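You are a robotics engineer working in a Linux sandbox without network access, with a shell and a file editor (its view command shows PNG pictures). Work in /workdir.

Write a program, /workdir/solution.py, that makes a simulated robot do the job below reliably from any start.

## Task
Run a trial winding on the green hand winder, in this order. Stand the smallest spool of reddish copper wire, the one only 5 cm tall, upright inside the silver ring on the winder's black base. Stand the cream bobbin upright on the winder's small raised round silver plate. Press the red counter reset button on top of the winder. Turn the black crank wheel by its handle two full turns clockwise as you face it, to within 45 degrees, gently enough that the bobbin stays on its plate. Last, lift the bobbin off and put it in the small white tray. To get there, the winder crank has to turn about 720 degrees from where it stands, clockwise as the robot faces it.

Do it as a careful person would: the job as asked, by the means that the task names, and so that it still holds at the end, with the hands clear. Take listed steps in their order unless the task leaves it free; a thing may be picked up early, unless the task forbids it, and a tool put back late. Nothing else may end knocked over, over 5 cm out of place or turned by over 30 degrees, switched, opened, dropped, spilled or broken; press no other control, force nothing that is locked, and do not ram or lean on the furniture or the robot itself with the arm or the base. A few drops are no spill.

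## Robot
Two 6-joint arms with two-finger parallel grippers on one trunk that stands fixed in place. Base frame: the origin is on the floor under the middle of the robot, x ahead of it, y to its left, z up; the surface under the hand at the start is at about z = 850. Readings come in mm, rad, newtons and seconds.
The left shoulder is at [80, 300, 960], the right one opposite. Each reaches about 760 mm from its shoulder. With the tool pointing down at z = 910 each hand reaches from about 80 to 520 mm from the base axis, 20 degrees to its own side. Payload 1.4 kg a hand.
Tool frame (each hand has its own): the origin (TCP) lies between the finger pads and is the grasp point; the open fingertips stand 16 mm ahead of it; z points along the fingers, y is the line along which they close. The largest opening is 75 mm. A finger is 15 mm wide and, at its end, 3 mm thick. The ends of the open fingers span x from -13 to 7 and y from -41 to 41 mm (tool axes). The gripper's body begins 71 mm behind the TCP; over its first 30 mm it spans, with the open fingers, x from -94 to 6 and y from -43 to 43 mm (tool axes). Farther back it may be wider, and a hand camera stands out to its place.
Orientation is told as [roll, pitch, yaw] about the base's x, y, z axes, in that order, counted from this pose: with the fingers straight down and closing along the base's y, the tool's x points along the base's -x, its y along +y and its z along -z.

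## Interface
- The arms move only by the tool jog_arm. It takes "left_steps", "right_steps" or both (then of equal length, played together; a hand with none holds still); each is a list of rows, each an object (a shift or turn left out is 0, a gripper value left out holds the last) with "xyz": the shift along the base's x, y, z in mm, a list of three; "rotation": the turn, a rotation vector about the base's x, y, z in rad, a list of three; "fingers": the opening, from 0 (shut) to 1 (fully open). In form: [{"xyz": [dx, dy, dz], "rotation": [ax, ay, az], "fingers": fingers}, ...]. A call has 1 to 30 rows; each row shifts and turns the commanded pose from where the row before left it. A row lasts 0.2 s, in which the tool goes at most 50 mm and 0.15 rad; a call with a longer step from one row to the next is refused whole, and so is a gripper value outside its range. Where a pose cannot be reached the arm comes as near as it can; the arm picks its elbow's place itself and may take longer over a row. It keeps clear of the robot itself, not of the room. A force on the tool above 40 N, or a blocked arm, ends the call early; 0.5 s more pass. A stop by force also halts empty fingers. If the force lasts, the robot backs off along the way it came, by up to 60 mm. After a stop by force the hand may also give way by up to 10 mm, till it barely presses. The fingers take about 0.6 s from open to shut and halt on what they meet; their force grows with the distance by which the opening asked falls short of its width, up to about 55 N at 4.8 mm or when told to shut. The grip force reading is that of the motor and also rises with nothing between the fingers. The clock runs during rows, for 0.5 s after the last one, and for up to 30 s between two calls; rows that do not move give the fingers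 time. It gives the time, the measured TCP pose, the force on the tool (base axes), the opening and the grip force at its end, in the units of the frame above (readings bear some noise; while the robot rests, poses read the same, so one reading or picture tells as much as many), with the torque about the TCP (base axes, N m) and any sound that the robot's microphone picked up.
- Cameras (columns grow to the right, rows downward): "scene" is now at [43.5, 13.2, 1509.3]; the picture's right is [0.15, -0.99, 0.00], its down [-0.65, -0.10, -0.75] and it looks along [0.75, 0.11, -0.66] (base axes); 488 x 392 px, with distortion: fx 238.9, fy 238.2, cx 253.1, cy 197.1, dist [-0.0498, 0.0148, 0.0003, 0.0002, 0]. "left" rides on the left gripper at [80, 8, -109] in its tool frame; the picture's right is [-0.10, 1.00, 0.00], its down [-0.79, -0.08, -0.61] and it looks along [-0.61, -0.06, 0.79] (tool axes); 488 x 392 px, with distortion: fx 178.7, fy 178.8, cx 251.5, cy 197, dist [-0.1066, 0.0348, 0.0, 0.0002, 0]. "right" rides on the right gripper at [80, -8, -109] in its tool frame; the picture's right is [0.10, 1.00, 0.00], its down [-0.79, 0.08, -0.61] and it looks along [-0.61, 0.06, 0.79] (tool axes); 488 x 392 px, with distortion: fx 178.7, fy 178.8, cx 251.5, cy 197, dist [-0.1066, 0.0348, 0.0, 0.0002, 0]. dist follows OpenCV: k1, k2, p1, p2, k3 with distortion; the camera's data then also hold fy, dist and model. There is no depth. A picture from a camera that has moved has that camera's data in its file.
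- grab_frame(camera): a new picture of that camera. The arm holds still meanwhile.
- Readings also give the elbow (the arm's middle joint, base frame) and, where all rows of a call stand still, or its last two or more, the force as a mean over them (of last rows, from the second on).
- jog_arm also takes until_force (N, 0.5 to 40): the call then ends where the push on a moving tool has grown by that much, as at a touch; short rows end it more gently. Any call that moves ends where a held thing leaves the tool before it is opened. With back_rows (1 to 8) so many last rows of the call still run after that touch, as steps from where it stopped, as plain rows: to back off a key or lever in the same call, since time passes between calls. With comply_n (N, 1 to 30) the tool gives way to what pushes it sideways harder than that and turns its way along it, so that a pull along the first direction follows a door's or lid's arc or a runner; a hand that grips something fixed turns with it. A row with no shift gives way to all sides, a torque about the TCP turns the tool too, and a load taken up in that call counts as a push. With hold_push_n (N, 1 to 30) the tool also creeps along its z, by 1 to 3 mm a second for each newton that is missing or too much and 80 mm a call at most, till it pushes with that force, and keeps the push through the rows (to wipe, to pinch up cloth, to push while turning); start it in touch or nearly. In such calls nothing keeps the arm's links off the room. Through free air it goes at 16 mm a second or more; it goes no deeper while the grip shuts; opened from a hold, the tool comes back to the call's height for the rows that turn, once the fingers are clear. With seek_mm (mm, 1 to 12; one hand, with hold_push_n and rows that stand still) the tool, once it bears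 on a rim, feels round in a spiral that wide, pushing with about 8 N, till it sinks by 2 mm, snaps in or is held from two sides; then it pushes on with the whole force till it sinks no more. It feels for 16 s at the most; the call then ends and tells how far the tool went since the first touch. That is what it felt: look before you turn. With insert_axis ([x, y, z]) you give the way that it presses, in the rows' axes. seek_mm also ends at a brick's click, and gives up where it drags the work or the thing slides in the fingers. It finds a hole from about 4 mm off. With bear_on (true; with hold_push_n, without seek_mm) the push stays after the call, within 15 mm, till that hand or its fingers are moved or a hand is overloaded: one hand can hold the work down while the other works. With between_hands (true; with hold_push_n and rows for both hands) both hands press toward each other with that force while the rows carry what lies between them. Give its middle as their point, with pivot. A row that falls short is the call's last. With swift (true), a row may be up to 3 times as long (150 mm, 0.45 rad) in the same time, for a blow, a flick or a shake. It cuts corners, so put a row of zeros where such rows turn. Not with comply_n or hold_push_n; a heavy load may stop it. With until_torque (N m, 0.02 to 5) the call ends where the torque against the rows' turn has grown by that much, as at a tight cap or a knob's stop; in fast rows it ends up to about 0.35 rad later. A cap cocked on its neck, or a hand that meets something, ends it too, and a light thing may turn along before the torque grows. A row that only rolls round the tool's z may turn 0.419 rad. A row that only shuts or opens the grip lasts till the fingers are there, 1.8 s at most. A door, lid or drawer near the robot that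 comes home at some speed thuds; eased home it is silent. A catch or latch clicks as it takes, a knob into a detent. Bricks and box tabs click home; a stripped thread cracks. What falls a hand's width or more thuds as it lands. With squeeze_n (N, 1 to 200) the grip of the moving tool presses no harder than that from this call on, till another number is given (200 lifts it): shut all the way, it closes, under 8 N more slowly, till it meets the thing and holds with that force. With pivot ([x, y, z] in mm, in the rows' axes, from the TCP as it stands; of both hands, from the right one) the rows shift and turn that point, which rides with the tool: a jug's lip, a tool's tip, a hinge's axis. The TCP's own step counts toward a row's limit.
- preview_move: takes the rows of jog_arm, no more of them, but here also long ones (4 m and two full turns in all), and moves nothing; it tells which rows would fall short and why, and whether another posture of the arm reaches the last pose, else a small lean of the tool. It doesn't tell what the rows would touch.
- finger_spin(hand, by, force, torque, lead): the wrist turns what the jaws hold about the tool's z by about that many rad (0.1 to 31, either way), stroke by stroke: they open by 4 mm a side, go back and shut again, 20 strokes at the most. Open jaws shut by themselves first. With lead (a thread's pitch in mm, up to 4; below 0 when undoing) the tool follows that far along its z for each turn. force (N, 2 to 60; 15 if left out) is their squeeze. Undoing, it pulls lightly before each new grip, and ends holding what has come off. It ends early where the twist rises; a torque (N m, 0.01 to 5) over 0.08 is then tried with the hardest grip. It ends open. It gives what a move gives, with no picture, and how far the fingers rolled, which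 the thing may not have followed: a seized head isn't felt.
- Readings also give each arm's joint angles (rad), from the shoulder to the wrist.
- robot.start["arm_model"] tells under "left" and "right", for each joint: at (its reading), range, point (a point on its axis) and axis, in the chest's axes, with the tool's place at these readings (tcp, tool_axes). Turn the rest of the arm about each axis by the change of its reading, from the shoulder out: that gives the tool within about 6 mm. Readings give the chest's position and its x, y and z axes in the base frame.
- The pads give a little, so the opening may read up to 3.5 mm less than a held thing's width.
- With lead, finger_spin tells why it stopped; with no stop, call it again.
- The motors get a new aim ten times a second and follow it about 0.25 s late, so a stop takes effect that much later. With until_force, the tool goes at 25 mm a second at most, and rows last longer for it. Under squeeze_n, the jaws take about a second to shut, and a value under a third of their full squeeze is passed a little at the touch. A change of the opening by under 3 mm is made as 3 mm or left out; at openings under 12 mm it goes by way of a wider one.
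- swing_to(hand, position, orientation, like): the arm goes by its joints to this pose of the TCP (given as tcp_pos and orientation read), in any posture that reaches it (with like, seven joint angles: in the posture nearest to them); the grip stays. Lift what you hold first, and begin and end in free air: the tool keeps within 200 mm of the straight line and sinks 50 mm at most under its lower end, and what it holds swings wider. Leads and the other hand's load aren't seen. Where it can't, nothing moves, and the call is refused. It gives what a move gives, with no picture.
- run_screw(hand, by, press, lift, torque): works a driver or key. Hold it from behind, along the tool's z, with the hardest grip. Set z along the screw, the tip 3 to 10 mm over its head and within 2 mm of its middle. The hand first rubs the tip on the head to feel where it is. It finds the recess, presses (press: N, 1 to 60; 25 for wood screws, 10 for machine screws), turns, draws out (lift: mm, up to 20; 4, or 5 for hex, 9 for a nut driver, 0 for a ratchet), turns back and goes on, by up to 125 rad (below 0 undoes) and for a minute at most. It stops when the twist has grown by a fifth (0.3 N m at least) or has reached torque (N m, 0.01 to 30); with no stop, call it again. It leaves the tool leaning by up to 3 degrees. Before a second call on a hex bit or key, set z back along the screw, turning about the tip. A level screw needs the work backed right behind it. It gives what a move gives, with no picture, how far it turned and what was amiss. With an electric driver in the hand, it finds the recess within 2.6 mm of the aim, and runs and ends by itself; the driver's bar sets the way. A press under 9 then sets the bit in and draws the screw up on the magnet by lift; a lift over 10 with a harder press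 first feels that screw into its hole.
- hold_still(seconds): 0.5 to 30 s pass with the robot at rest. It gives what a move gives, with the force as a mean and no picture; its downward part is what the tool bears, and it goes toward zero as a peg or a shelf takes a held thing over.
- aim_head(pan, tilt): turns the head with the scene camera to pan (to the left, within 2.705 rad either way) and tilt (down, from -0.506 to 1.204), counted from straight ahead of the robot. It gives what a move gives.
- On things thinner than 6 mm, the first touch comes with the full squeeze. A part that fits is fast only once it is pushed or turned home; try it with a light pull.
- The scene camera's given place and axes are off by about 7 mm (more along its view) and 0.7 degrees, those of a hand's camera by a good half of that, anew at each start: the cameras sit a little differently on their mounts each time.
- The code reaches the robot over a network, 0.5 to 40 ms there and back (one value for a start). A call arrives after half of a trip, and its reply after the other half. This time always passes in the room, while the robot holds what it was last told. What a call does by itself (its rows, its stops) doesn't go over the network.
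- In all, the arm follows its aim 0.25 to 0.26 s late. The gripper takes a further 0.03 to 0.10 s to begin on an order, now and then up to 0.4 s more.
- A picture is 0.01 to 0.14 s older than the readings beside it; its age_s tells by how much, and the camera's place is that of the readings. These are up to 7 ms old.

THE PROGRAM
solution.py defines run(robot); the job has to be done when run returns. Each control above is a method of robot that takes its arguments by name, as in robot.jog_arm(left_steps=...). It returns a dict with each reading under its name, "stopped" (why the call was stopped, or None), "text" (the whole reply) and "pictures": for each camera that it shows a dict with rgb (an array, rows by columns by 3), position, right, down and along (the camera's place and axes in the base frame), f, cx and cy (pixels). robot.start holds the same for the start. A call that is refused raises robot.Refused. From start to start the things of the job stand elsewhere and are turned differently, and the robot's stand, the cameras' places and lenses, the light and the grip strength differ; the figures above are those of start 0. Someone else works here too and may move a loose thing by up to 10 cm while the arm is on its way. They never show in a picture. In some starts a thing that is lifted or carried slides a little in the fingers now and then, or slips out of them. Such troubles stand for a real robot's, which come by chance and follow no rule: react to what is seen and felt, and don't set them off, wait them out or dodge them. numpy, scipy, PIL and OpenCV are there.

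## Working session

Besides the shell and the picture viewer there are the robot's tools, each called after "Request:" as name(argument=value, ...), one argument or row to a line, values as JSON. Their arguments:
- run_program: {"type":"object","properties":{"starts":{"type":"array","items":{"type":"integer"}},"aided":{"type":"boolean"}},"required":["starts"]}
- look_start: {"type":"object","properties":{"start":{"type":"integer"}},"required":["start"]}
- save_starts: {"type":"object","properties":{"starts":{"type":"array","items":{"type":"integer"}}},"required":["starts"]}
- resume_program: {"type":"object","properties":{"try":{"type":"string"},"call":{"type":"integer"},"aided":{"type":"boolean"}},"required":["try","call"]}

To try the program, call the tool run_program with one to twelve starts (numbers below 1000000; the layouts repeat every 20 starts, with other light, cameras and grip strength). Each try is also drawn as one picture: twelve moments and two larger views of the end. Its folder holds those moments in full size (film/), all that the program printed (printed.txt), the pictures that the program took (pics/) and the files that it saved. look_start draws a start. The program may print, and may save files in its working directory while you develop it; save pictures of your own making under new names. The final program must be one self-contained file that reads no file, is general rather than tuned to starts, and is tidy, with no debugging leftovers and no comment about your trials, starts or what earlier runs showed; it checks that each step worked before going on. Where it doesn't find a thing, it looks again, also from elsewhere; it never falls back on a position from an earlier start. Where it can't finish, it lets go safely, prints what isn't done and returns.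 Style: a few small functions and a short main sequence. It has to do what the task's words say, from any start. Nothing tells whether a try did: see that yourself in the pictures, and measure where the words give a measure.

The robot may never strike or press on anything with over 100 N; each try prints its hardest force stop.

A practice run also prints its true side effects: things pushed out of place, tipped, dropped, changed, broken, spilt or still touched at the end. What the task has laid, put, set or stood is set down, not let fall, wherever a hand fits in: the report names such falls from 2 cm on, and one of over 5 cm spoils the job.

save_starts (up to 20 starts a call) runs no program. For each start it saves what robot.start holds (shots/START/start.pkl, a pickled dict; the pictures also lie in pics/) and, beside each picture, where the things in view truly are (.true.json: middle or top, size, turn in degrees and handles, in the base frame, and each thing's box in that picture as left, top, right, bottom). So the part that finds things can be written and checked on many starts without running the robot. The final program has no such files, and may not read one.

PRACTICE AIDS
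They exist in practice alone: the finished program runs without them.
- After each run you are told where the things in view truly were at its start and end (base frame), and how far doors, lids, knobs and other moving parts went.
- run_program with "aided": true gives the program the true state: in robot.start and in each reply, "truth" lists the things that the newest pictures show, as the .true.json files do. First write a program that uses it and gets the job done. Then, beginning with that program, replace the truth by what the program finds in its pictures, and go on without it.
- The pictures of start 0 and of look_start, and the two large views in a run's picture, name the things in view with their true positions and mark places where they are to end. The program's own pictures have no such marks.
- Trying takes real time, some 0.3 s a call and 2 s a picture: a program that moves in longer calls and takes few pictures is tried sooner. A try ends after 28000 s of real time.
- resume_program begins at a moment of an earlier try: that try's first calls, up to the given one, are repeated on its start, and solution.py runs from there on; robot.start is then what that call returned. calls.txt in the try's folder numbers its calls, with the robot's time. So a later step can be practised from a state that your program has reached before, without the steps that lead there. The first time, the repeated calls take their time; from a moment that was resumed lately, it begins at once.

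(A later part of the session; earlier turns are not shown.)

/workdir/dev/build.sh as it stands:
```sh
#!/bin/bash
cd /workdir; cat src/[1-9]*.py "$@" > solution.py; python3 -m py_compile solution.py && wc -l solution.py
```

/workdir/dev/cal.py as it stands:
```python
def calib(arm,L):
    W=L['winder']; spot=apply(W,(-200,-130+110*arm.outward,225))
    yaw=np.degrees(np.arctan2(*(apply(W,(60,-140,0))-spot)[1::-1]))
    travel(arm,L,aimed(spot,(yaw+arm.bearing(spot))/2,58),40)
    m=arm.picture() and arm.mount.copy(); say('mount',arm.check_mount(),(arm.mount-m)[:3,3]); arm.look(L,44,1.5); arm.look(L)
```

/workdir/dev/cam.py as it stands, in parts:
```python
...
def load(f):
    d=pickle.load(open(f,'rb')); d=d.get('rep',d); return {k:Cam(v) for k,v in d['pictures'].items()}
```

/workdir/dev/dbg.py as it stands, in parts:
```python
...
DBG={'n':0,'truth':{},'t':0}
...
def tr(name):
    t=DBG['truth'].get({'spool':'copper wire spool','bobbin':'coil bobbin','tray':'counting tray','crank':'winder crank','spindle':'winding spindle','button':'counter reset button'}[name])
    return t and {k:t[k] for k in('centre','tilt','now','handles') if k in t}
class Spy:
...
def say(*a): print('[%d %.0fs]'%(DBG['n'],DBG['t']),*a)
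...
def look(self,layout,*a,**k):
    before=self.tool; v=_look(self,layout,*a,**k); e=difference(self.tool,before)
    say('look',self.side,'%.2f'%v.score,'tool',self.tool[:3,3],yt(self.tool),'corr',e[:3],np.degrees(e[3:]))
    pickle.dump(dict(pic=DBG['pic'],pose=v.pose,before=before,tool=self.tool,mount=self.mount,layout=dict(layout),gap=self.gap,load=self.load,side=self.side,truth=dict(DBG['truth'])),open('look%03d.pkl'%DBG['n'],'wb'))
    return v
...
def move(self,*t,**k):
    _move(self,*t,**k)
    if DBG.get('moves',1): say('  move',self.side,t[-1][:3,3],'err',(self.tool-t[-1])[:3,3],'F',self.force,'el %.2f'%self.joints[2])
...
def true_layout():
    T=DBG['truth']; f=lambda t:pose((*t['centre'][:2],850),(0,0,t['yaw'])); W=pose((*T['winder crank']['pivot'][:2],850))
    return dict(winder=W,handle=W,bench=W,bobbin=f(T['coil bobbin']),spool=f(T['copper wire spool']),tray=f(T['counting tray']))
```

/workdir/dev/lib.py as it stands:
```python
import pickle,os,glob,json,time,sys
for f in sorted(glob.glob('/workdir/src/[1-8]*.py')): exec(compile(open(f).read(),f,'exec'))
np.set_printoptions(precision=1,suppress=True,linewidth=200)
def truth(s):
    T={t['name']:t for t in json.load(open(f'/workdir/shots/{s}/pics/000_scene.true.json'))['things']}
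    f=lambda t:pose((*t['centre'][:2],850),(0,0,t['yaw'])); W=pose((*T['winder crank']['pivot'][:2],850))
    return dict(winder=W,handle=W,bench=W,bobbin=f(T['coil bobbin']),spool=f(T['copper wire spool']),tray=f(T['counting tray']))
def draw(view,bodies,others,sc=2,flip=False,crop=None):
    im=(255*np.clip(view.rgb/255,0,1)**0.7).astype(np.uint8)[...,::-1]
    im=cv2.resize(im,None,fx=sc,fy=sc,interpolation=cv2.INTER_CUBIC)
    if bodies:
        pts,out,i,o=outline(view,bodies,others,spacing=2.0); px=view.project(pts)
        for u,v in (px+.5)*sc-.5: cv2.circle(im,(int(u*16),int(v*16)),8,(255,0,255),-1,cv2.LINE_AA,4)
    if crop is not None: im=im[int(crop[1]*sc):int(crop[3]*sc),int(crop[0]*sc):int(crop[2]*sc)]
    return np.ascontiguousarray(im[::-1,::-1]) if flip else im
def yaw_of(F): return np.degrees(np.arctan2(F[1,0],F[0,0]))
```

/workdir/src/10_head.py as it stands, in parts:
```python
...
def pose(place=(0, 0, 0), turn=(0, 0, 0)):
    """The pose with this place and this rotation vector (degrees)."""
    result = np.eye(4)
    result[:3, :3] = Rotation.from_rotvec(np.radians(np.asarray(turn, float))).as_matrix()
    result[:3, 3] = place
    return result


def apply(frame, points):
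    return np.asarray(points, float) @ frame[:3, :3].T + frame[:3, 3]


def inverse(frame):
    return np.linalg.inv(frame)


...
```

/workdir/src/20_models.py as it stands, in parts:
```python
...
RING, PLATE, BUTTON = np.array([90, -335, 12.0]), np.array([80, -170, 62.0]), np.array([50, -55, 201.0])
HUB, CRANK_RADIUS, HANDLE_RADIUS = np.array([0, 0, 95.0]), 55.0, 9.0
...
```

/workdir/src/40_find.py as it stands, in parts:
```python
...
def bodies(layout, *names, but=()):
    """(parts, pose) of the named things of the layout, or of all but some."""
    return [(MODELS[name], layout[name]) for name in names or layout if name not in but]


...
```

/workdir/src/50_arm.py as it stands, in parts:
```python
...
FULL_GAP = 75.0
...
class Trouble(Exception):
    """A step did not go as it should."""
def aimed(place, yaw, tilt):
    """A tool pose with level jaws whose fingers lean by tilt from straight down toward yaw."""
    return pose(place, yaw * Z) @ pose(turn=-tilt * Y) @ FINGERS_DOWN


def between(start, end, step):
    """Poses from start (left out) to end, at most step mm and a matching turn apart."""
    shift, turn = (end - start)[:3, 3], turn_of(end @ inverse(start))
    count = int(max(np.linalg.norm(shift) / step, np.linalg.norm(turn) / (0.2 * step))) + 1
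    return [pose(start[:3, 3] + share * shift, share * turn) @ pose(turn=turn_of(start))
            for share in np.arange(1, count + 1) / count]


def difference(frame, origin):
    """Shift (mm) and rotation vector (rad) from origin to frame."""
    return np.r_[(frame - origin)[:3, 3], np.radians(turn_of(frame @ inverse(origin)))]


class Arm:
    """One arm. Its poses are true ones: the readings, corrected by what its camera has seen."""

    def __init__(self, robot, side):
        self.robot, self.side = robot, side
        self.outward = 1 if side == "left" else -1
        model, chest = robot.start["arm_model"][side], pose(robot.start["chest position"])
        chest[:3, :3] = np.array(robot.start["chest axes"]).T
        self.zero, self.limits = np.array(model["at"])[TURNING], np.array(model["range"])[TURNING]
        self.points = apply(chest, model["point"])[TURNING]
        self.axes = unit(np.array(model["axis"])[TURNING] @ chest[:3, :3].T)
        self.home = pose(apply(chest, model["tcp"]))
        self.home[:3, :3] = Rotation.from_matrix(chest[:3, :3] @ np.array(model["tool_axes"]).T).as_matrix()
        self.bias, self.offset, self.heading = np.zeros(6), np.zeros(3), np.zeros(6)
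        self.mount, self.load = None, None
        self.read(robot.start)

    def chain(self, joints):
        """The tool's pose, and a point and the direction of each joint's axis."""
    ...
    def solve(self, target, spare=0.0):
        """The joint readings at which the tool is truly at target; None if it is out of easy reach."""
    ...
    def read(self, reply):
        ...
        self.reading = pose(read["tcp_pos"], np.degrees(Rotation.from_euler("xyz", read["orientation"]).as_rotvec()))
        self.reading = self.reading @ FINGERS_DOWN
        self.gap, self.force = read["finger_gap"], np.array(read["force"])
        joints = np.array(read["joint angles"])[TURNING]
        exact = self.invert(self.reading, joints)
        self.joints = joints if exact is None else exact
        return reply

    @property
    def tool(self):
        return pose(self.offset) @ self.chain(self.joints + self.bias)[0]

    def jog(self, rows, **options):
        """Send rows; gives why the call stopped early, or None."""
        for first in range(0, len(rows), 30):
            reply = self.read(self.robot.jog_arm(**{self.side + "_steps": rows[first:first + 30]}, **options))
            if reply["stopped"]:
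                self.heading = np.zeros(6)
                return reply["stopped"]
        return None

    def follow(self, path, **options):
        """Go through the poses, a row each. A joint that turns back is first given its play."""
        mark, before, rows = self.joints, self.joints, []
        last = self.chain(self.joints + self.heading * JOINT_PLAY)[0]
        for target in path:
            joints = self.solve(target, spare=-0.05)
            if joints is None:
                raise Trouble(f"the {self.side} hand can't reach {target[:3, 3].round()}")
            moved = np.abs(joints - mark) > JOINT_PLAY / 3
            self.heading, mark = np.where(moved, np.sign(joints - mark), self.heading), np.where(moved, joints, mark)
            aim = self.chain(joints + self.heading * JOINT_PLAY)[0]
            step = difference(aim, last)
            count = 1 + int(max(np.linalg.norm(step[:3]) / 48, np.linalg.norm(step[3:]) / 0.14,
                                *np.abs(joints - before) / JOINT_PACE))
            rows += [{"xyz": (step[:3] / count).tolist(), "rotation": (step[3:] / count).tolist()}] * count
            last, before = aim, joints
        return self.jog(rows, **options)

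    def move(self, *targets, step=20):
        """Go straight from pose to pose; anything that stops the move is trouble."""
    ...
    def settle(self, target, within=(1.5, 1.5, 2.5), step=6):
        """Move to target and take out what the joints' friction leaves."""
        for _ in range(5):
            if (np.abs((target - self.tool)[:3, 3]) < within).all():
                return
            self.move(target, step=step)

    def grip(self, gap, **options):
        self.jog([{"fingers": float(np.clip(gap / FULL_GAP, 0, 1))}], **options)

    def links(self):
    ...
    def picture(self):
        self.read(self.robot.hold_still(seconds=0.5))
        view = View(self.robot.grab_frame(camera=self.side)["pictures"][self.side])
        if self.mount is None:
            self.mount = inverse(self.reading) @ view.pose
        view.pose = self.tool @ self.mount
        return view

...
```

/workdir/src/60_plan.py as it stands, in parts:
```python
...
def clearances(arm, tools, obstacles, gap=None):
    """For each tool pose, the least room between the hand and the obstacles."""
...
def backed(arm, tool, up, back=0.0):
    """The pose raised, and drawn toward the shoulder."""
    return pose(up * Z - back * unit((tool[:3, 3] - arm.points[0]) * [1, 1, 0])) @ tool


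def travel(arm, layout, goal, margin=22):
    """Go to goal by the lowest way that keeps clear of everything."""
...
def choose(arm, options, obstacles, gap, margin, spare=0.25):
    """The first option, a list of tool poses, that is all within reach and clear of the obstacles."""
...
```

```bash
cd /workdir
python3 - <<'E'
s=open('src/50_arm.py').read()
s=s.replace('''        self.read(robot.start)
''','''        self.read(robot.start)
        self.command = self.reading
''',1)
s=s.replace('''    def jog(self, rows, **options):
        """Send rows; gives why the call stopped early, or None."""
        for first in range(0, len(rows), 30):
            reply = self.read(self.robot.jog_arm(**{self.side + "_steps": rows[first:first + 30]}, **options))
            if reply["stopped"]:
                self.heading = np.zeros(6)
                return reply["stopped"]
        return None
''','''    @property
    def lead(self):
        """How far the commanded pose lies beyond the one reached: the soft arm pushes in proportion."""
        return difference(self.command, self.reading)

    def jog(self, steps, **options):
        """Send steps (shift and turn), a row each; gives why the call stopped early, or None."""
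        for first in range(0, len(steps), 30):
            rows = [{"xyz": step[:3].tolist(), "rotation": step[3:].tolist()} for step in steps[first:first + 30]]
            reply = self.read(self.robot.jog_arm(**{self.side + "_steps": rows}, **options))
            if reply["stopped"]:
                self.command, self.heading = self.reading, np.zeros(6)
                return reply["stopped"]
            for step in steps[first:first + 30]:
                self.command = stepped(self.command, step)
        return None

    def steer(self, target, lead, step=5):
        """Command a pose that lies by lead beyond target, whatever the hand touches."""
        aim = stepped(stepped(self.reading, difference(target, self.tool)), lead)
        path = [self.command] + between(self.command, aim, step)
        stopped = self.jog([difference(b, a) for a, b in zip(path, path[1:])])
        if stopped:
            raise Trouble(stopped)
''')
s=s.replace('''        mark, before, rows = self.joints, self.joints, []''','''        mark, before, steps = self.joints, self.joints, []''')
s=s.replace('''            rows += [{"xyz": (step[:3] / count).tolist(), "rotation": (step[3:] / count).tolist()}] * count
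''','''            steps += [step / count] * count
''')
s=s.replace("        return self.jog(rows, **options)\n","        return self.jog(steps, **options)\n")
s=s.replace('''        self.jog([{"fingers": float(np.clip(gap / FULL_GAP, 0, 1))}], **options)
''','''        self.read(self.robot.jog_arm(**{self.side + "_steps": [{"fingers": min(gap / FULL_GAP, 1.0)}]}, **options))
''')
s=s.replace('''class Arm:''','''def stepped(frame, step):
    """The pose after a shift (mm) and a turn (rad) about its own origin."""
    result = pose(turn=np.degrees(step[3:])) @ frame
    result[:3, 3] = frame[:3, 3] + step[:3]
    return result


class Arm:''')
open('src/50_arm.py','w').write(s)
E
cat > dev/t6.py <<'E'
exec(open('/workdir/dev/lib.py').read())
class R: pass
def handle_pose(L,angle): return L['winder']@pose(HUB)@pose(turn=angle*X)@pose(-HUB)
for s in range(20):
    if s==3: continue
    r=R(); r.start=pickle.load(open(f'/workdir/shots/{s}/start.pkl','rb')); L=truth(s); a=Arm(r,'left')
    L['bobbin']=L['winder']@pose(PLATE); L['spool']=L['winder']@pose(RING)
    out=[]
    for tilt in (44,38):
      for rolls in ((-45,45),(-30,60),(-60,30),(-30,30)):
        G=lambda ang,roll:pose(apply(handle_pose(L,ang),HUB-55*Y-74*X),roll*X)@aimed((0,0,0),0,tilt)
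        P=[G(k,ro) for k in range(0,360,45) for ro in (*rolls,0)]
        q=[a.solve(p) for p in P]
        ok=[x for x in q if x is not None]
        out.append('%2d bad el%.2f m%.2f c%3.0f'%(len(q)-len(ok),min(x[2] for x in ok),min(np.minimum(x-a.limits[:,0],a.limits[:,1]-x).min() for x in ok),clearances(a,P,bodies(L,but=['handle']),34).min()))
    print(s,L['winder'][:2,3],' | '.join(out))
print(a.limits)
E
python3 dev/t6.py
```

```text
0 [650. 100.]  4 bad el0.90 m0.58 c 14 |  4 bad el0.79 m0.38 c 14 |  2 bad el0.57 m0.46 c 14 |  2 bad el0.57 m0.46 c 16 |  6 bad el0.60 m0.49 c 13 |  6 bad el0.60 m0.39 c 13 |  4 bad el0.60 m0.41 c 13 |  4 bad el0.60 m0.41 c 13
1 [600.  50.]  4 bad el0.86 m0.51 c 14 |  5 bad el0.72 m0.35 c 14 |  2 bad el0.59 m0.34 c 14 |  2 bad el0.59 m0.34 c 16 |  6 bad el0.79 m0.42 c 13 |  7 bad el0.54 m0.18 c 13 |  4 bad el0.72 m0.35 c 13 |  4 bad el0.72 m0.35 c 13
2 [650. 200.]  0 bad el1.05 m0.62 c 14 |  0 bad el1.07 m0.41 c 14 |  0 bad el1.10 m0.69 c 14 |  0 bad el1.10 m0.81 c 16 |  0 bad el0.67 m0.46 c 13 |  0 bad el0.61 m0.40 c 13 |  0 bad el0.80 m0.53 c 13 |  0 bad el0.80 m0.53 c 13
4 [600. 150.]  0 bad el1.05 m0.55 c 14 |  0 bad el0.95 m0.35 c 14 |  0 bad el1.17 m0.72 c 14 |  0 bad el1.17 m0.72 c 16 |  0 bad el0.68 m0.28 c 13 |  2 bad el0.80 m0.37 c 13 |  0 bad el0.91 m0.46 c 13 |  0 bad el0.91 m0.46 c 13
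5 [650. 200.]  0 bad el1.05 m0.62 c 14 |  0 bad el1.06 m0.41 c 14 |  0 bad el1.10 m0.70 c 14 |  0 bad el1.10 m0.81 c 16 |  0 bad el0.67 m0.46 c 13 |  0 bad el0.61 m0.40 c 13 |  0 bad el0.80 m0.53 c 13 |  0 bad el0.80 m0.53 c 13
6 [600. 150.]  0 bad el1.05 m0.55 c 14 |  0 bad el0.95 m0.35 c 14 |  0 bad el1.17 m0.72 c 14 |  0 bad el1.17 m0.72 c 16 |  0 bad el0.69 m0.28 c 13 |  2 bad el0.80 m0.37 c 13 |  0 bad el0.91 m0.46 c 13 |  0 bad el0.91 m0.46 c 13
7 [600. 200.]  0 bad el1.34 m0.59 c 14 |  0 bad el1.33 m0.38 c 14 |  0 bad el1.39 m0.67 c 14 |  0 bad el1.39 m0.81 c 16 |  0 bad el1.10 m0.58 c 13 |  0 bad el1.03 m0.38 c 13 |  0 bad el1.18 m0.60 c 13 |  0 bad el1.18 m0.65 c 13
8 [650. 150.]  0 bad el0.64 m0.53 c 14 |  0 bad el0.51 m0.37 c 14 |  0 bad el0.81 m0.62 c 14 |  0 bad el0.81 m0.62 c 16 |  3 bad el0.53 m0.45 c 13 |  4 bad el0.85 m0.40 c 13 |  2 bad el0.57 m0.37 c 13 |  2 bad el0.57 m0.37 c 13
9 [650. 150.]  0 bad el0.64 m0.53 c  9 |  0 bad el0.50 m0.37 c  2 |  0 bad el0.81 m0.62 c  8 |  0 bad el0.81 m0.62 c 11 |  3 bad el0.52 m0.44 c 13 |  4 bad el0.85 m0.40 c  8 |  2 bad el0.56 m0.37 c 13 |  2 bad el0.56 m0.37 c 13
10 [600. 200.]  0 bad el1.34 m0.59 c 14 |  0 bad el1.33 m0.38 c 14 |  0 bad el1.39 m0.67 c 14 |  0 bad el1.39 m0.81 c 16 |  0 bad el1.09 m0.58 c 13 |  0 bad el1.03 m0.38 c 13 |  0 bad el1.18 m0.60 c 13 |  0 bad el1.18 m0.65 c 13
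11 [600. 150.]  0 bad el1.05 m0.55 c 14 |  0 bad el0.95 m0.35 c 14 |  0 bad el1.17 m0.72 c 14 |  0 bad el1.17 m0.72 c 16 |  0 bad el0.68 m0.28 c 13 |  2 bad el0.80 m0.37 c 13 |  0 bad el0.90 m0.46 c 13 |  0 bad el0.90 m0.46 c 13
12 [600. 150.]  0 bad el1.05 m0.55 c 14 |  0 bad el0.95 m0.35 c 14 |  0 bad el1.17 m0.72 c 14 |  0 bad el1.17 m0.72 c 16 |  0 bad el0.68 m0.28 c 13 |  2 bad el0.80 m0.37 c 13 |  0 bad el0.90 m0.46 c 13 |  0 bad el0.90 m0.46 c 13
13 [600. 250.]  0 bad el1.54 m0.64 c 14 |  0 bad el1.58 m0.43 c 14 |  0 bad el1.55 m0.58 c 14 |  0 bad el1.55 m0.87 c 16 |  0 bad el1.34 m0.64 c 13 |  0 bad el1.35 m0.41 c 13 |  0 bad el1.37 m0.52 c 13 |  0 bad el1.37 m0.79 c 13
14 [600. 100.]  0 bad el0.51 m0.27 c 14 |  2 bad el0.63 m0.34 c 14 |  0 bad el0.83 m0.51 c 14 |  0 bad el0.83 m0.51 c 16 |  4 bad el0.94 m0.46 c 13 |  4 bad el0.69 m0.34 c 13 |  2 bad el0.70 m0.32 c 13 |  2 bad el0.70 m0.32 c 13
15 [650. 100.]  4 bad el0.90 m0.58 c 14 |  4 bad el0.79 m0.38 c 14 |  2 bad el0.57 m0.46 c 14 |  2 bad el0.57 m0.46 c 16 |  6 bad el0.60 m0.49 c 13 |  6 bad el0.60 m0.39 c 13 |  4 bad el0.60 m0.41 c 13 |  4 bad el0.60 m0.41 c 13
16 [650. 200.]  0 bad el1.05 m0.62 c  9 |  0 bad el1.07 m0.41 c  5 |  0 bad el1.10 m0.69 c  8 |  0 bad el1.10 m0.81 c 10 |  0 bad el0.67 m0.46 c 13 |  0 bad el0.61 m0.40 c 13 |  0 bad el0.80 m0.53 c 13 |  0 bad el0.80 m0.53 c 13
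17 [600. 200.]  0 bad el1.34 m0.59 c 14 |  0 bad el1.33 m0.38 c 14 |  0 bad el1.39 m0.67 c 14 |  0 bad el1.39 m0.81 c 16 |  0 bad el1.10 m0.58 c 13 |  0 bad el1.03 m0.38 c 13 |  0 bad el1.18 m0.60 c 13 |  0 bad el1.18 m0.65 c 13
18 [650. 150.]  0 bad el0.64 m0.53 c 14 |  0 bad el0.50 m0.37 c 14 |  0 bad el0.81 m0.62 c 14 |  0 bad el0.81 m0.62 c 16 |  3 bad el0.53 m0.45 c 13 |  4 bad el0.85 m0.40 c 13 |  2 bad el0.56 m0.37 c 13 |  2 bad el0.56 m0.37 c 13
19 [600. 200.]  0 bad el1.34 m0.59 c 14 |  0 bad el1.33 m0.38 c 14 |  0 bad el1.39 m0.67 c 14 |  0 bad el1.39 m0.81 c 16 |  0 bad el1.09 m0.58 c 13 |  0 bad el1.03 m0.38 c 13 |  0 bad el1.18 m0.60 c 13 |  0 bad el1.18 m0.65 c 13
[[-2.6  3. ]
 [-1.5  2.1]
 [ 0.   3.1]
 [-1.5  1.5]
 [ 0.   3.1]
 [-2.1  2.1]]
```

```bash
cd /workdir; cat > dev/e6.py <<'E'

STROKE=60
def handle_pose(L,angle): return L['winder']@pose(HUB)@pose(turn=angle*X)@pose(-HUB)
def crank_grip(L,angle,roll,tilt):
    return L['winder']@pose(HUB+apply(pose(turn=angle*X),(-74,-CRANK_RADIUS,0)),roll*X)@aimed(-3*Z,0,tilt)
def crank_angle(L,point,near):
    _,y,z=apply(inverse(L['winder']),point)-HUB
    return near+(np.degrees(np.arctan2(-z,-y))-near+180)%360-180
def run(robot):
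    robot=Spy(robot); L=true_layout(); A={s:Arm(robot,s) for s in('left','right')}; DBG['moves']=0
    for a in A.values():
        a.move(pose(90*Z)@a.tool,aimed((330,490*a.outward,1020),35*a.outward,20))
    a=A['left']; calib(a,L); W=L['winder']
    for tilt,first in itertools.product((44,48,38),(-30,-40,-50,-60)):
        P=[crank_grip(L,k,first+r,tilt) for k in range(0,360,30) for r in (0,STROKE)]
        if choose(a,[P],bodies(L,but=['handle']),36,10,0.3): break
    say('tilt',tilt,'first',first)
    G=lambda ang,roll:crank_grip(L,ang,roll,tilt)
    a.grip(45)
    travel(a,L,backed(a,G(0,0),45,30)); a.look(L)
    a.settle(pose(20*Z)@G(0,0)); a.look(L); a.settle(G(0,0))
    angle=0; tangent=lambda k:apply(pose(turn=k*X),-Z)
    for goal in range(STROKE,361,STROKE):
        a.settle(G(angle,first),within=(3,3,3),step=15); a.look(L); rest=a.lead
        a.grip(0,squeeze_n=30); tool=a.tool
        at=lambda k:apply(handle_pose(L,k),HUB-55*Y-74*X)
        ks=angle+np.arange(-30,31.); cost=[((at(k)-tool[:3,3])@tool[:3,1]/2)**2+((k-angle)/6)**2 for k in ks]
        say('regrip prior %.1f est %.1f true %.1f gap %.1f'%(angle,ks[np.argmin(cost)],tr('crank')['now'],a.gap))
        angle=ks[np.argmin(cost)]; held=apply(inverse(tool),at(angle)); drag=0; begin=angle
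        for n in range(16):
            ahead=min(angle+12,goal+2)
            target=G(ahead,first+ahead-begin)
            a.steer(target,rest+np.r_[drag*tangent(ahead),0,0,0],step=4)
            angle=crank_angle(L,apply(a.tool,held),angle); e=a.lead-rest; drag=e[:3]@tangent(angle)
            say('   ahead %.0f angle %.0f drag %.0f'%(ahead,angle,drag),'e',e[:3],np.degrees(e[3:]),'Ft %.1f'%(a.force@tangent(angle)),a.force,'gap',a.gap)
            if angle>goal-4: break
        a.steer(a.tool,rest,step=12); angle=crank_angle(L,apply(a.tool,held),angle)
        a.picture(); say('end est %.1f true %.1f'%(angle,tr('crank')['now']),'lead',(a.lead-rest)[:3])
        a.grip(40)
E
dev/build.sh dev/dbg.py dev/cal.py dev/e6.py
```

```text
806 solution.py
```

Request:
run_program(
  starts=[0],
  aided=true,
)

```text
start 0: the program ran to its end; ended at 238 s after 116 calls; force stops 0; side effects: none; picture: runs/009_start0/film.png
truly, at the start (base frame, mm): copper wire spool middle [556.0, -139.0, 875.0], turned -79.0 degrees; spool stand top [740.0, -235.0, 862.0], turned -90.0 degrees; coil bobbin middle [526.0, -12.0, 872.0], turned -2.0 degrees; winder plate top [730.0, -70.0, 912.0], turned -90.0 degrees; winder crank middle [622.0, 94.0, 945.0], turned to 0.0 degrees (shut 0.0, open 360.0); counting tray middle [423.0, -143.0, 867.0], turned 88.0 degrees; winding card middle [510.0, 410.0, 850.0], its own corners [[400.0, 476.0, 850.0], [410.0, 329.0, 850.0], [620.0, 344.0, 850.0], [610.0, 491.0, 850.0]], 100% lying open; damp stator middle [550.0, -643.0, 886.0], turned -90.0 degrees; winding spindle middle [730.0, -70.0, 908.0], turned to 0.0 degrees (shut 0.0, open 360.0)
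truly, at the end (base frame, mm): copper wire spool middle [556.0, -139.0, 875.0], turned -79.0 degrees; spool stand top [740.0, -235.0, 862.0], turned -90.0 degrees; coil bobbin middle [526.0, -12.0, 872.0], turned -2.0 degrees; winder plate top [730.0, -70.0, 912.0], turned -155.0 degrees; winder crank middle [622.0, 94.0, 946.0], turned to 351.9 degrees (shut 0.0, open 360.0); counting tray middle [423.0, -143.0, 867.0], turned 88.0 degrees; winding spindle middle [730.0, -70.0, 908.0], turned to 2815.1 degrees (shut 0.0, open 360.0); damp stator middle [550.0, -643.0, 886.0], turned -90.0 degrees; winding card middle [510.0, 410.0, 850.0], its own corners [[400.0, 476.0, 850.0], [410.0, 329.0, 850.0], [620.0, 344.0, 850.0], [610.0, 491.0, 850.0]], 100% lying open; stator middle [550.0, -793.0, 886.0], turned -90.0 degrees
truly, parts that move: winder crank turns from 0 (shut) to 360 (open) degrees: 0 at the start, -15.6 to 351.9 on the way, 351.9 at the end; winding spindle turns from 0 (shut) to 360 (open) degrees: 0 at the start, -125.2 to 2815.1 on the way, 2815.1 at the end; counter reset button slides from 0 (shut) to 4 (open) mm: -0 at the start, -0 to -0 on the way, -0 at the end
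[  2.7 -18.3  33.5] [-3.8 -3.  -0.5] Ft -9.3 [-5.3  5.  -7.9] gap 18.2
[78 157s]    ahead 219 angle 218 drag 39 e [  3.1 -24.2  30.9] [-4.4 -3.6 -0.9] Ft -11.7 [-6.9  7.6 -8.9] gap 18.5
[79 161s]    ahead 230 angle 230 drag 39 e [  3.1 -30.2  25.3] [-5.  -4.  -1.6] Ft -4.6 [ 3.9  3.6 -2.8] gap 18.5
[80 164s]    ahead 242 angle 241 drag 39 e [  3.7 -34.8  18.2] [-5.  -4.  -2.1] Ft -8.9 [-2.9  7.6 -4.6] gap 18.5
[83 167s] end est 237.9 true 238.6 lead [-0.4 -3.7  1. ]
[88 175s] look left 0.40 tool [576.4 127.  991.2] [  0.8  56.3 -50.5] corr [0.3 0.3 0.4] [-0.2  0.2  0.4]
[89 177s] regrip prior 237.9 est 238.9 true 238.7 gap 18.2
[90 181s]    ahead 251 angle 251 drag 0 e [-0.6 -0.4 -0.2] [ 0.7 -0.6  0. ] Ft -2.7 [-6.3  2.2 -1.9] gap 17.9
[91 185s]    ahead 263 angle 262 drag 1 e [-0.1 -1.6 -0.3] [ 0.9 -0.5  0. ] Ft -2.6 [-7.1  2.5 -1.2] gap 17.9
[92 188s]    ahead 274 angle 273 drag 3 e [ 0.3 -2.5 -0.8] [ 0.5 -0.5  0. ] Ft -3.9 [-6.9  4.  -1.9] gap 17.9
[93 191s]    ahead 285 angle 283 drag 4 e [ 0.7 -3.9 -1.5] [ 0.2 -0.5 -0.2] Ft -4.0 [-8.2  4.5 -1.5] gap 17.9
[94 194s]    ahead 295 angle 293 drag 6 e [ 1.1 -5.4 -3.1] [ 0.  -0.3 -0.1] Ft -4.3 [-7.5  5.1 -1.1] gap 17.9
[95 197s]    ahead 302 angle 300 drag 8 e [ 1.2 -6.4 -4.5] [-0.7 -0.2 -0. ] Ft -4.9 [-8.1  6.3 -1. ] gap 17.9
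[98 199s] end est 297.9 true 301.4 lead [-0.7 -1.7 -0.7]
[101 201s] look left 0.44 tool [576.3  72.  990.1] [ 0.  44.5 13.7] corr [ 0.6 -2.4 -0.5] [-0.2  0.1  0.2]
[102 203s] regrip prior 297.9 est 299.9 true 301.5 gap 17.9
[105 217s]    ahead 312 angle 307 drag 7 e [-0.5 -5.9 -4.4] [-3.1  0.5  1. ] Ft -4.7 [-1.1  1.5  5.8] gap 18.2
[106 220s]    ahead 319 angle 313 drag 13 e [-0.6 -8.9 -9.3] [-1.5  0.6 -0.5] Ft -7.0 [-7.6  5.9  3.9] gap 18.2
[107 222s]    ahead 325 angle 319 drag 18 e [ -0.9 -10.7 -14.2] [-1.7  0.8 -0.4] Ft -6.9 [-13.9   8.1   2.2] gap 17.9
[108 224s]    ahead 331 angle 326 drag 22 e [ -0.5 -11.1 -19.3] [-2.2  1.  -0.2] Ft -7.8 [-9.3  6.5  5. ] gap 17.9
[109 226s]    ahead 338 angle 335 drag 26 e [ -0.6 -10.  -23.7] [-2.9  1.5 -0.1] Ft -8.0 [-3.9  2.1  7.9] gap 18.2
[110 229s]    ahead 347 angle 343 drag 29 e [ -0.5  -7.5 -27.7] [-2.4  1.9  0.2] Ft -7.2 [-11.1   5.4   5.9] gap 18.2
[111 232s]    ahead 355 angle 352 drag 32 e [ -1.6  -5.4 -31.1] [-2.4  2.1  0.4] Ft -7.7 [-9.   5.4  7. ] gap 18.2
[112 234s]    ahead 362 angle 360 drag 33 e [ -2.   -2.2 -33.1] [-2.8  2.3  0.6] Ft -3.6 [-12.6   6.5   3.6] gap 18.2
[115 236s] end est 358.6 true 351.9 lead [ 0.8  0.4 -1.6]
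```

```bash
cd /workdir; head -52 runs/009_start0/printed.txt | cut -c1-150; sed -n 84,88p runs/009_start0/calls.txt
```

```text
[7 17s] mount True [1.4 4.3 5.3]
[9 18s] look left 0.41 tool [ 446.4   85.3 1069.7] [-27.5  56.2   0.1] corr [-4.1  5.8 -3.9] [ 0.9  1.1 -0.3]
[11 20s] look left 0.43 tool [ 446.5   85.1 1069.9] [-27.4  56.2   0.1] corr [ 0.1 -0.2  0.2] [-0.  0.  0.]
[11 20s] tilt 44 first -50
[15 26s] look left 0.42 tool [549.6  55.8 989. ] [-0.4 43.5 -0.3] corr [ 1.1 -4.3  0.9] [-0.3  0.5 -0.1]
[18 29s] look left 0.40 tool [575.6  44.6 963. ] [ 0.2 44.1  0.2] corr [-0.5  0.8  0. ] [ 0.1  0.1 -0.1]
[22 33s] look left 0.39 tool [575.8  44.8 939.6] [ 0.  43.9  0.1] corr [-0.2 -0.  -0.7] [0.1 0.1 0. ]
[23 35s] regrip prior 0.0 est 0.0 true -0.0 gap 17.9
[25 46s]    ahead 12 angle -11 drag 22 e [ -0.1   3.2 -22.6] [1.  2.1 0.8] Ft -4.1 [ 0.5 -1.1  4.4] gap 17.9
[26 49s]    ahead 1 angle -12 drag 31 e [ -0.5   3.5 -32.8] [1.3 2.6 0.7] Ft -6.9 [-2.5 -0.6  7.2] gap 18.2
[27 50s]    ahead 0 angle -9 drag 39 e [ -1.4   4.7 -39.8] [2.7 2.8 0.3] Ft -8.4 [-10.9   2.2   8.2] gap 18.2
[28 52s]    ahead 3 angle -8 drag 47 e [ -1.7   6.6 -48.1] [5.  2.9 0.3] Ft -8.9 [-12.1   3.2   8.5] gap 18.5
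[29 53s]    ahead 4 angle 4 drag 46 e [ -2.   10.4 -45.3] [5.  2.5 0.4] Ft -8.5 [-3.7 -1.   8.5] gap 18.5
[30 57s]    ahead 16 angle 17 drag 44 e [ -2.5  18.7 -40.1] [6.  3.1 0.3] Ft -5.5 [-10.9  -0.8   5.5] gap 18.5
[31 60s]    ahead 29 angle 32 drag 41 e [ -2.2  25.  -32.4] [6.  3.5 0.5] Ft -2.2 [-5.  -3.1  0.7] gap 18.2
[32 65s]    ahead 44 angle 47 drag 37 e [ -1.7  29.1 -22.7] [6.5 3.3 1.4] Ft -2.9 [-2.5 -4.3 -0.3] gap 18.2
[33 69s]    ahead 59 angle 64 drag 32 e [ -1.2  29.4 -11.9] [6.1 2.6 2.3] Ft 0.6 [-10.4   0.2  -1. ] gap 18.2
[36 71s] end est 61.2 true 59.4 lead [ 0.3  2.2 -1. ]
[41 79s] look left 0.44 tool [575.8  78.8 896.2] [ -0.6  56.9 -49.7] corr [-1.   7.8  0.7] [ 0.4 -0.6  0.1]
[42 81s] regrip prior 61.2 est 62.2 true 60.2 gap 18.2
[43 85s]    ahead 74 angle 68 drag 4 e [-1.5  1.7 -6.2] [ 2.9 -0.4  0.2] Ft 2.6 [-7.4  3.8  2.6] gap 17.9
[44 87s]    ahead 80 angle 74 drag 7 e [-1.3  5.7 -6.8] [ 3.5 -0.2  0.2] Ft 0.4 [-2.1  0.9  1.9] gap 17.9
[45 89s]    ahead 86 angle 82 drag 9 e [-1.7  8.1 -6.5] [ 3.5 -0.2  0.1] Ft -1.2 [ 2.6 -1.2  0.4] gap 17.9
[46 92s]    ahead 94 angle 92 drag 9 e [-1.5  9.3 -4.4] [ 2.9  0.3 -0.1] Ft -1.7 [ 0.1 -1.7  0.2] gap 17.9
[47 94s]    ahead 104 angle 102 drag 8 e [-1.8  8.5 -1.8] [ 3.2  0.4 -0.2] Ft -0.4 [-2.1 -0.6  0.7] gap 17.9
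[48 98s]    ahead 114 angle 113 drag 7 e [-0.6  7.5  0.2] [ 2.6  0.4 -0.2] Ft 1.2 [-4.1  1.4 -0.1] gap 17.9
[49 100s]    ahead 122 angle 120 drag 7 e [-0.4  7.   1.2] [2.3 0.1 0.1] Ft 2.1 [-4.3  2.6 -0.4] gap 17.9
[52 102s] end est 119.4 true 114.8 lead [0.  0.3 0.1]
[56 109s] look left 0.37 tool [575.6 122.8 895.1] [ -0.5  56.5 -50. ] corr [ 1.9 -3.6 -0.5] [-0.1 -0.  -0.2]
[57 111s] regrip prior 119.4 est 118.4 true 114.9 gap 18.8
[58 115s]    ahead 130 angle 126 drag 6 e [0.8 4.8 3.2] [ 2.4 -0.9  0.7] Ft -1.2 [ 3.  -0.7 -1. ] gap 18.8
[59 117s]    ahead 138 angle 135 drag 10 e [0.7 6.2 8.1] [ 2.6 -1.   0.5] Ft -0.9 [ 0.  -0.1 -1.2] gap 18.8
[60 120s]    ahead 147 angle 145 drag 14 e [ 0.6  6.6 12.2] [ 2.1 -1.2  0.4] Ft -2.3 [ 2.5 -1.5 -1.8] gap 18.8
[61 123s]    ahead 157 angle 155 drag 17 e [ 0.9  4.8 16.2] [ 1.3 -1.1  0.1] Ft -4.2 [-0.3 -0.6 -4.3] gap 18.8
[62 127s]    ahead 167 angle 168 drag 18 e [ 1.5  2.2 18.2] [ 1.2 -1.6  0.2] Ft -5.7 [-3.5  0.9 -6. ] gap 18.8
[63 130s]    ahead 180 angle 180 drag 20 e [ 2.1 -0.4 19.8] [ 1.  -1.8 -0. ] Ft -5.9 [-2.6  1.8 -5.9] gap 18.8
[66 132s] end est 178.9 true 176.0 lead [-0.3 -1.2  0.9]
[70 139s] look left 0.36 tool [574.7 152.  942.9] [ -0.4  56.4 -50. ] corr [-0.3 -0.  -0. ] [-0.   0.1 -0.1]
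[71 141s] regrip prior 178.9 est 176.9 true 176.3 gap 18.8
[72 145s]    ahead 189 angle 177 drag 11 e [ 1.5  0.7 10.8] [ 1.2 -0.7  0.5] Ft -1.1 [-1.1  0.9 -1.1] gap 17.9
[73 147s]    ahead 189 angle 180 drag 20 e [ 2.  -1.4 19.7] [-0.2 -1.1  0.6] Ft -3.1 [ 0.3  1.9 -3.1] gap 18.2
[74 148s]    ahead 192 angle 184 drag 27 e [ 2.  -3.7 26.4] [-1.2 -1.8  0.7] Ft -4.4 [ 3.7  0.5 -4.4] gap 18.2
[75 149s]    ahead 196 angle 191 drag 32 e [ 2.4 -7.5 30.7] [-3.  -2.   0.6] Ft -7.0 [-2.3  2.1 -6.7] gap 18.2
[76 152s]    ahead 203 angle 198 drag 36 e [  2.4 -12.5  33.3] [-3.2 -2.4  0.1] Ft -8.4 [-3.2  3.3 -7.8] gap 18.2
[77 154s]    ahead 210 angle 207 drag 38 e [  2.7 -18.3  33.5] [-3.8 -3.  -0.5] Ft -9.3 [-5.3  5.  -7.9] gap 18.2
[78 157s]    ahead 219 angle 218 drag 39 e [  3.1 -24.2  30.9] [-4.4 -3.6 -0.9] Ft -11.7 [-6.9  7.6 -8.9] gap 18.5
[79 161s]    ahead 230 angle 230 drag 39 e [  3.1 -30.2  25.3] [-5.  -4.  -1.6] Ft -4.6 [ 3.9  3.6 -2.8] gap 18.5
[80 164s]    ahead 242 angle 241 drag 39 e [  3.7 -34.8  18.2] [-5.  -4.  -2.1] Ft -8.9 [-2.9  7.6 -4.6] gap 18.5
[83 167s] end est 237.9 true 238.6 lead [-0.4 -3.7  1. ]
[88 175s] look left 0.40 tool [576.4 127.  991.2] [  0.8  56.3 -50.5] corr [0.3 0.3 0.4] [-0.2  0.2  0.4]
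[89 177s] regrip prior 237.9 est 238.9 true 238.7 gap 18.2
[90 181s]    ahead 251 angle 251 drag 0 e [-0.6 -0.4 -0.2] [ 0.7 -0.6  0. ] Ft -2.7 [-6.3  2.2 -1.9] gap 17.9
84 168.2 s jog_arm
85 173.6 s jog_arm
86 174.4 s jog_arm
87 175.4 s hold_still
88 175.4 s grab_frame
```

```bash
cd /workdir
python3 - <<'E'
s=open('src/50_arm.py').read()
i=s.index('    def steer(');j=s.index('    def follow(')
s=s[:i]+'''    def relax(self, lead):
        """Stop pushing: take the command back till it leads the hand by no more than it did in free air."""
        path = [self.command] + between(self.command, stepped(self.reading, lead), 15)
        self.jog([difference(b, a) for a, b in zip(path, path[1:])])

'''+s[j:]
s=s.replace('''            if (np.abs((target - self.tool)[:3, 3]) < within).all():''','''            if (np.abs(difference(target, self.tool)) < np.r_[within, 0.04, 0.04, 0.04]).all():''')
open('src/50_arm.py','w').write(s)
s=open('dev/e6.py').read()
i=s.index("    angle=0; tangent")
s=s[:i]+'''    angle=0
    for goal in range(STROKE,721,STROKE):
        a.settle(G(angle,first),within=(3,3,3),step=20)
        if goal in(60,120,240,300): a.look(L)
        rest=a.lead
        a.grip(0,squeeze_n=40); tool=a.tool
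        at=lambda k:apply(handle_pose(L,k),HUB-55*Y-74*X)
        ks=angle+np.arange(-30,31.); cost=[((at(k)-tool[:3,3])@tool[:3,1]/2)**2+((k-angle)/6)**2 for k in ks]
        say('regrip prior %.1f est %.1f gap %.1f'%(angle,ks[np.argmin(cost)],a.gap))
        angle=ks[np.argmin(cost)]; held=apply(inverse(tool),at(angle)); begin=angle
        for n in range(4):
            a.follow([G(k,first+k-begin) for k in np.linspace(angle,goal,int((goal-angle)/4)+2)[1:]])
            angle=crank_angle(L,apply(a.tool,held),angle); e=a.lead-rest
            say('   angle %.0f'%(angle),'e',e[:3],np.degrees(e[3:]),a.force,'gap',a.gap)
            if angle>goal-10: break
        a.relax(rest); angle=crank_angle(L,apply(a.tool,held),angle)
        a.grip(40); a.picture(); say('end est %.1f true %.1f'%(angle,tr('crank')['now']),'lead',(a.lead-rest)[:3],'held',apply(inverse(a.tool),at(tr('crank')['now'])))
'''
open('dev/e6.py','w').write(s)
E
dev/build.sh dev/dbg.py dev/cal.py dev/e6.py
```

```text
802 solution.py
```

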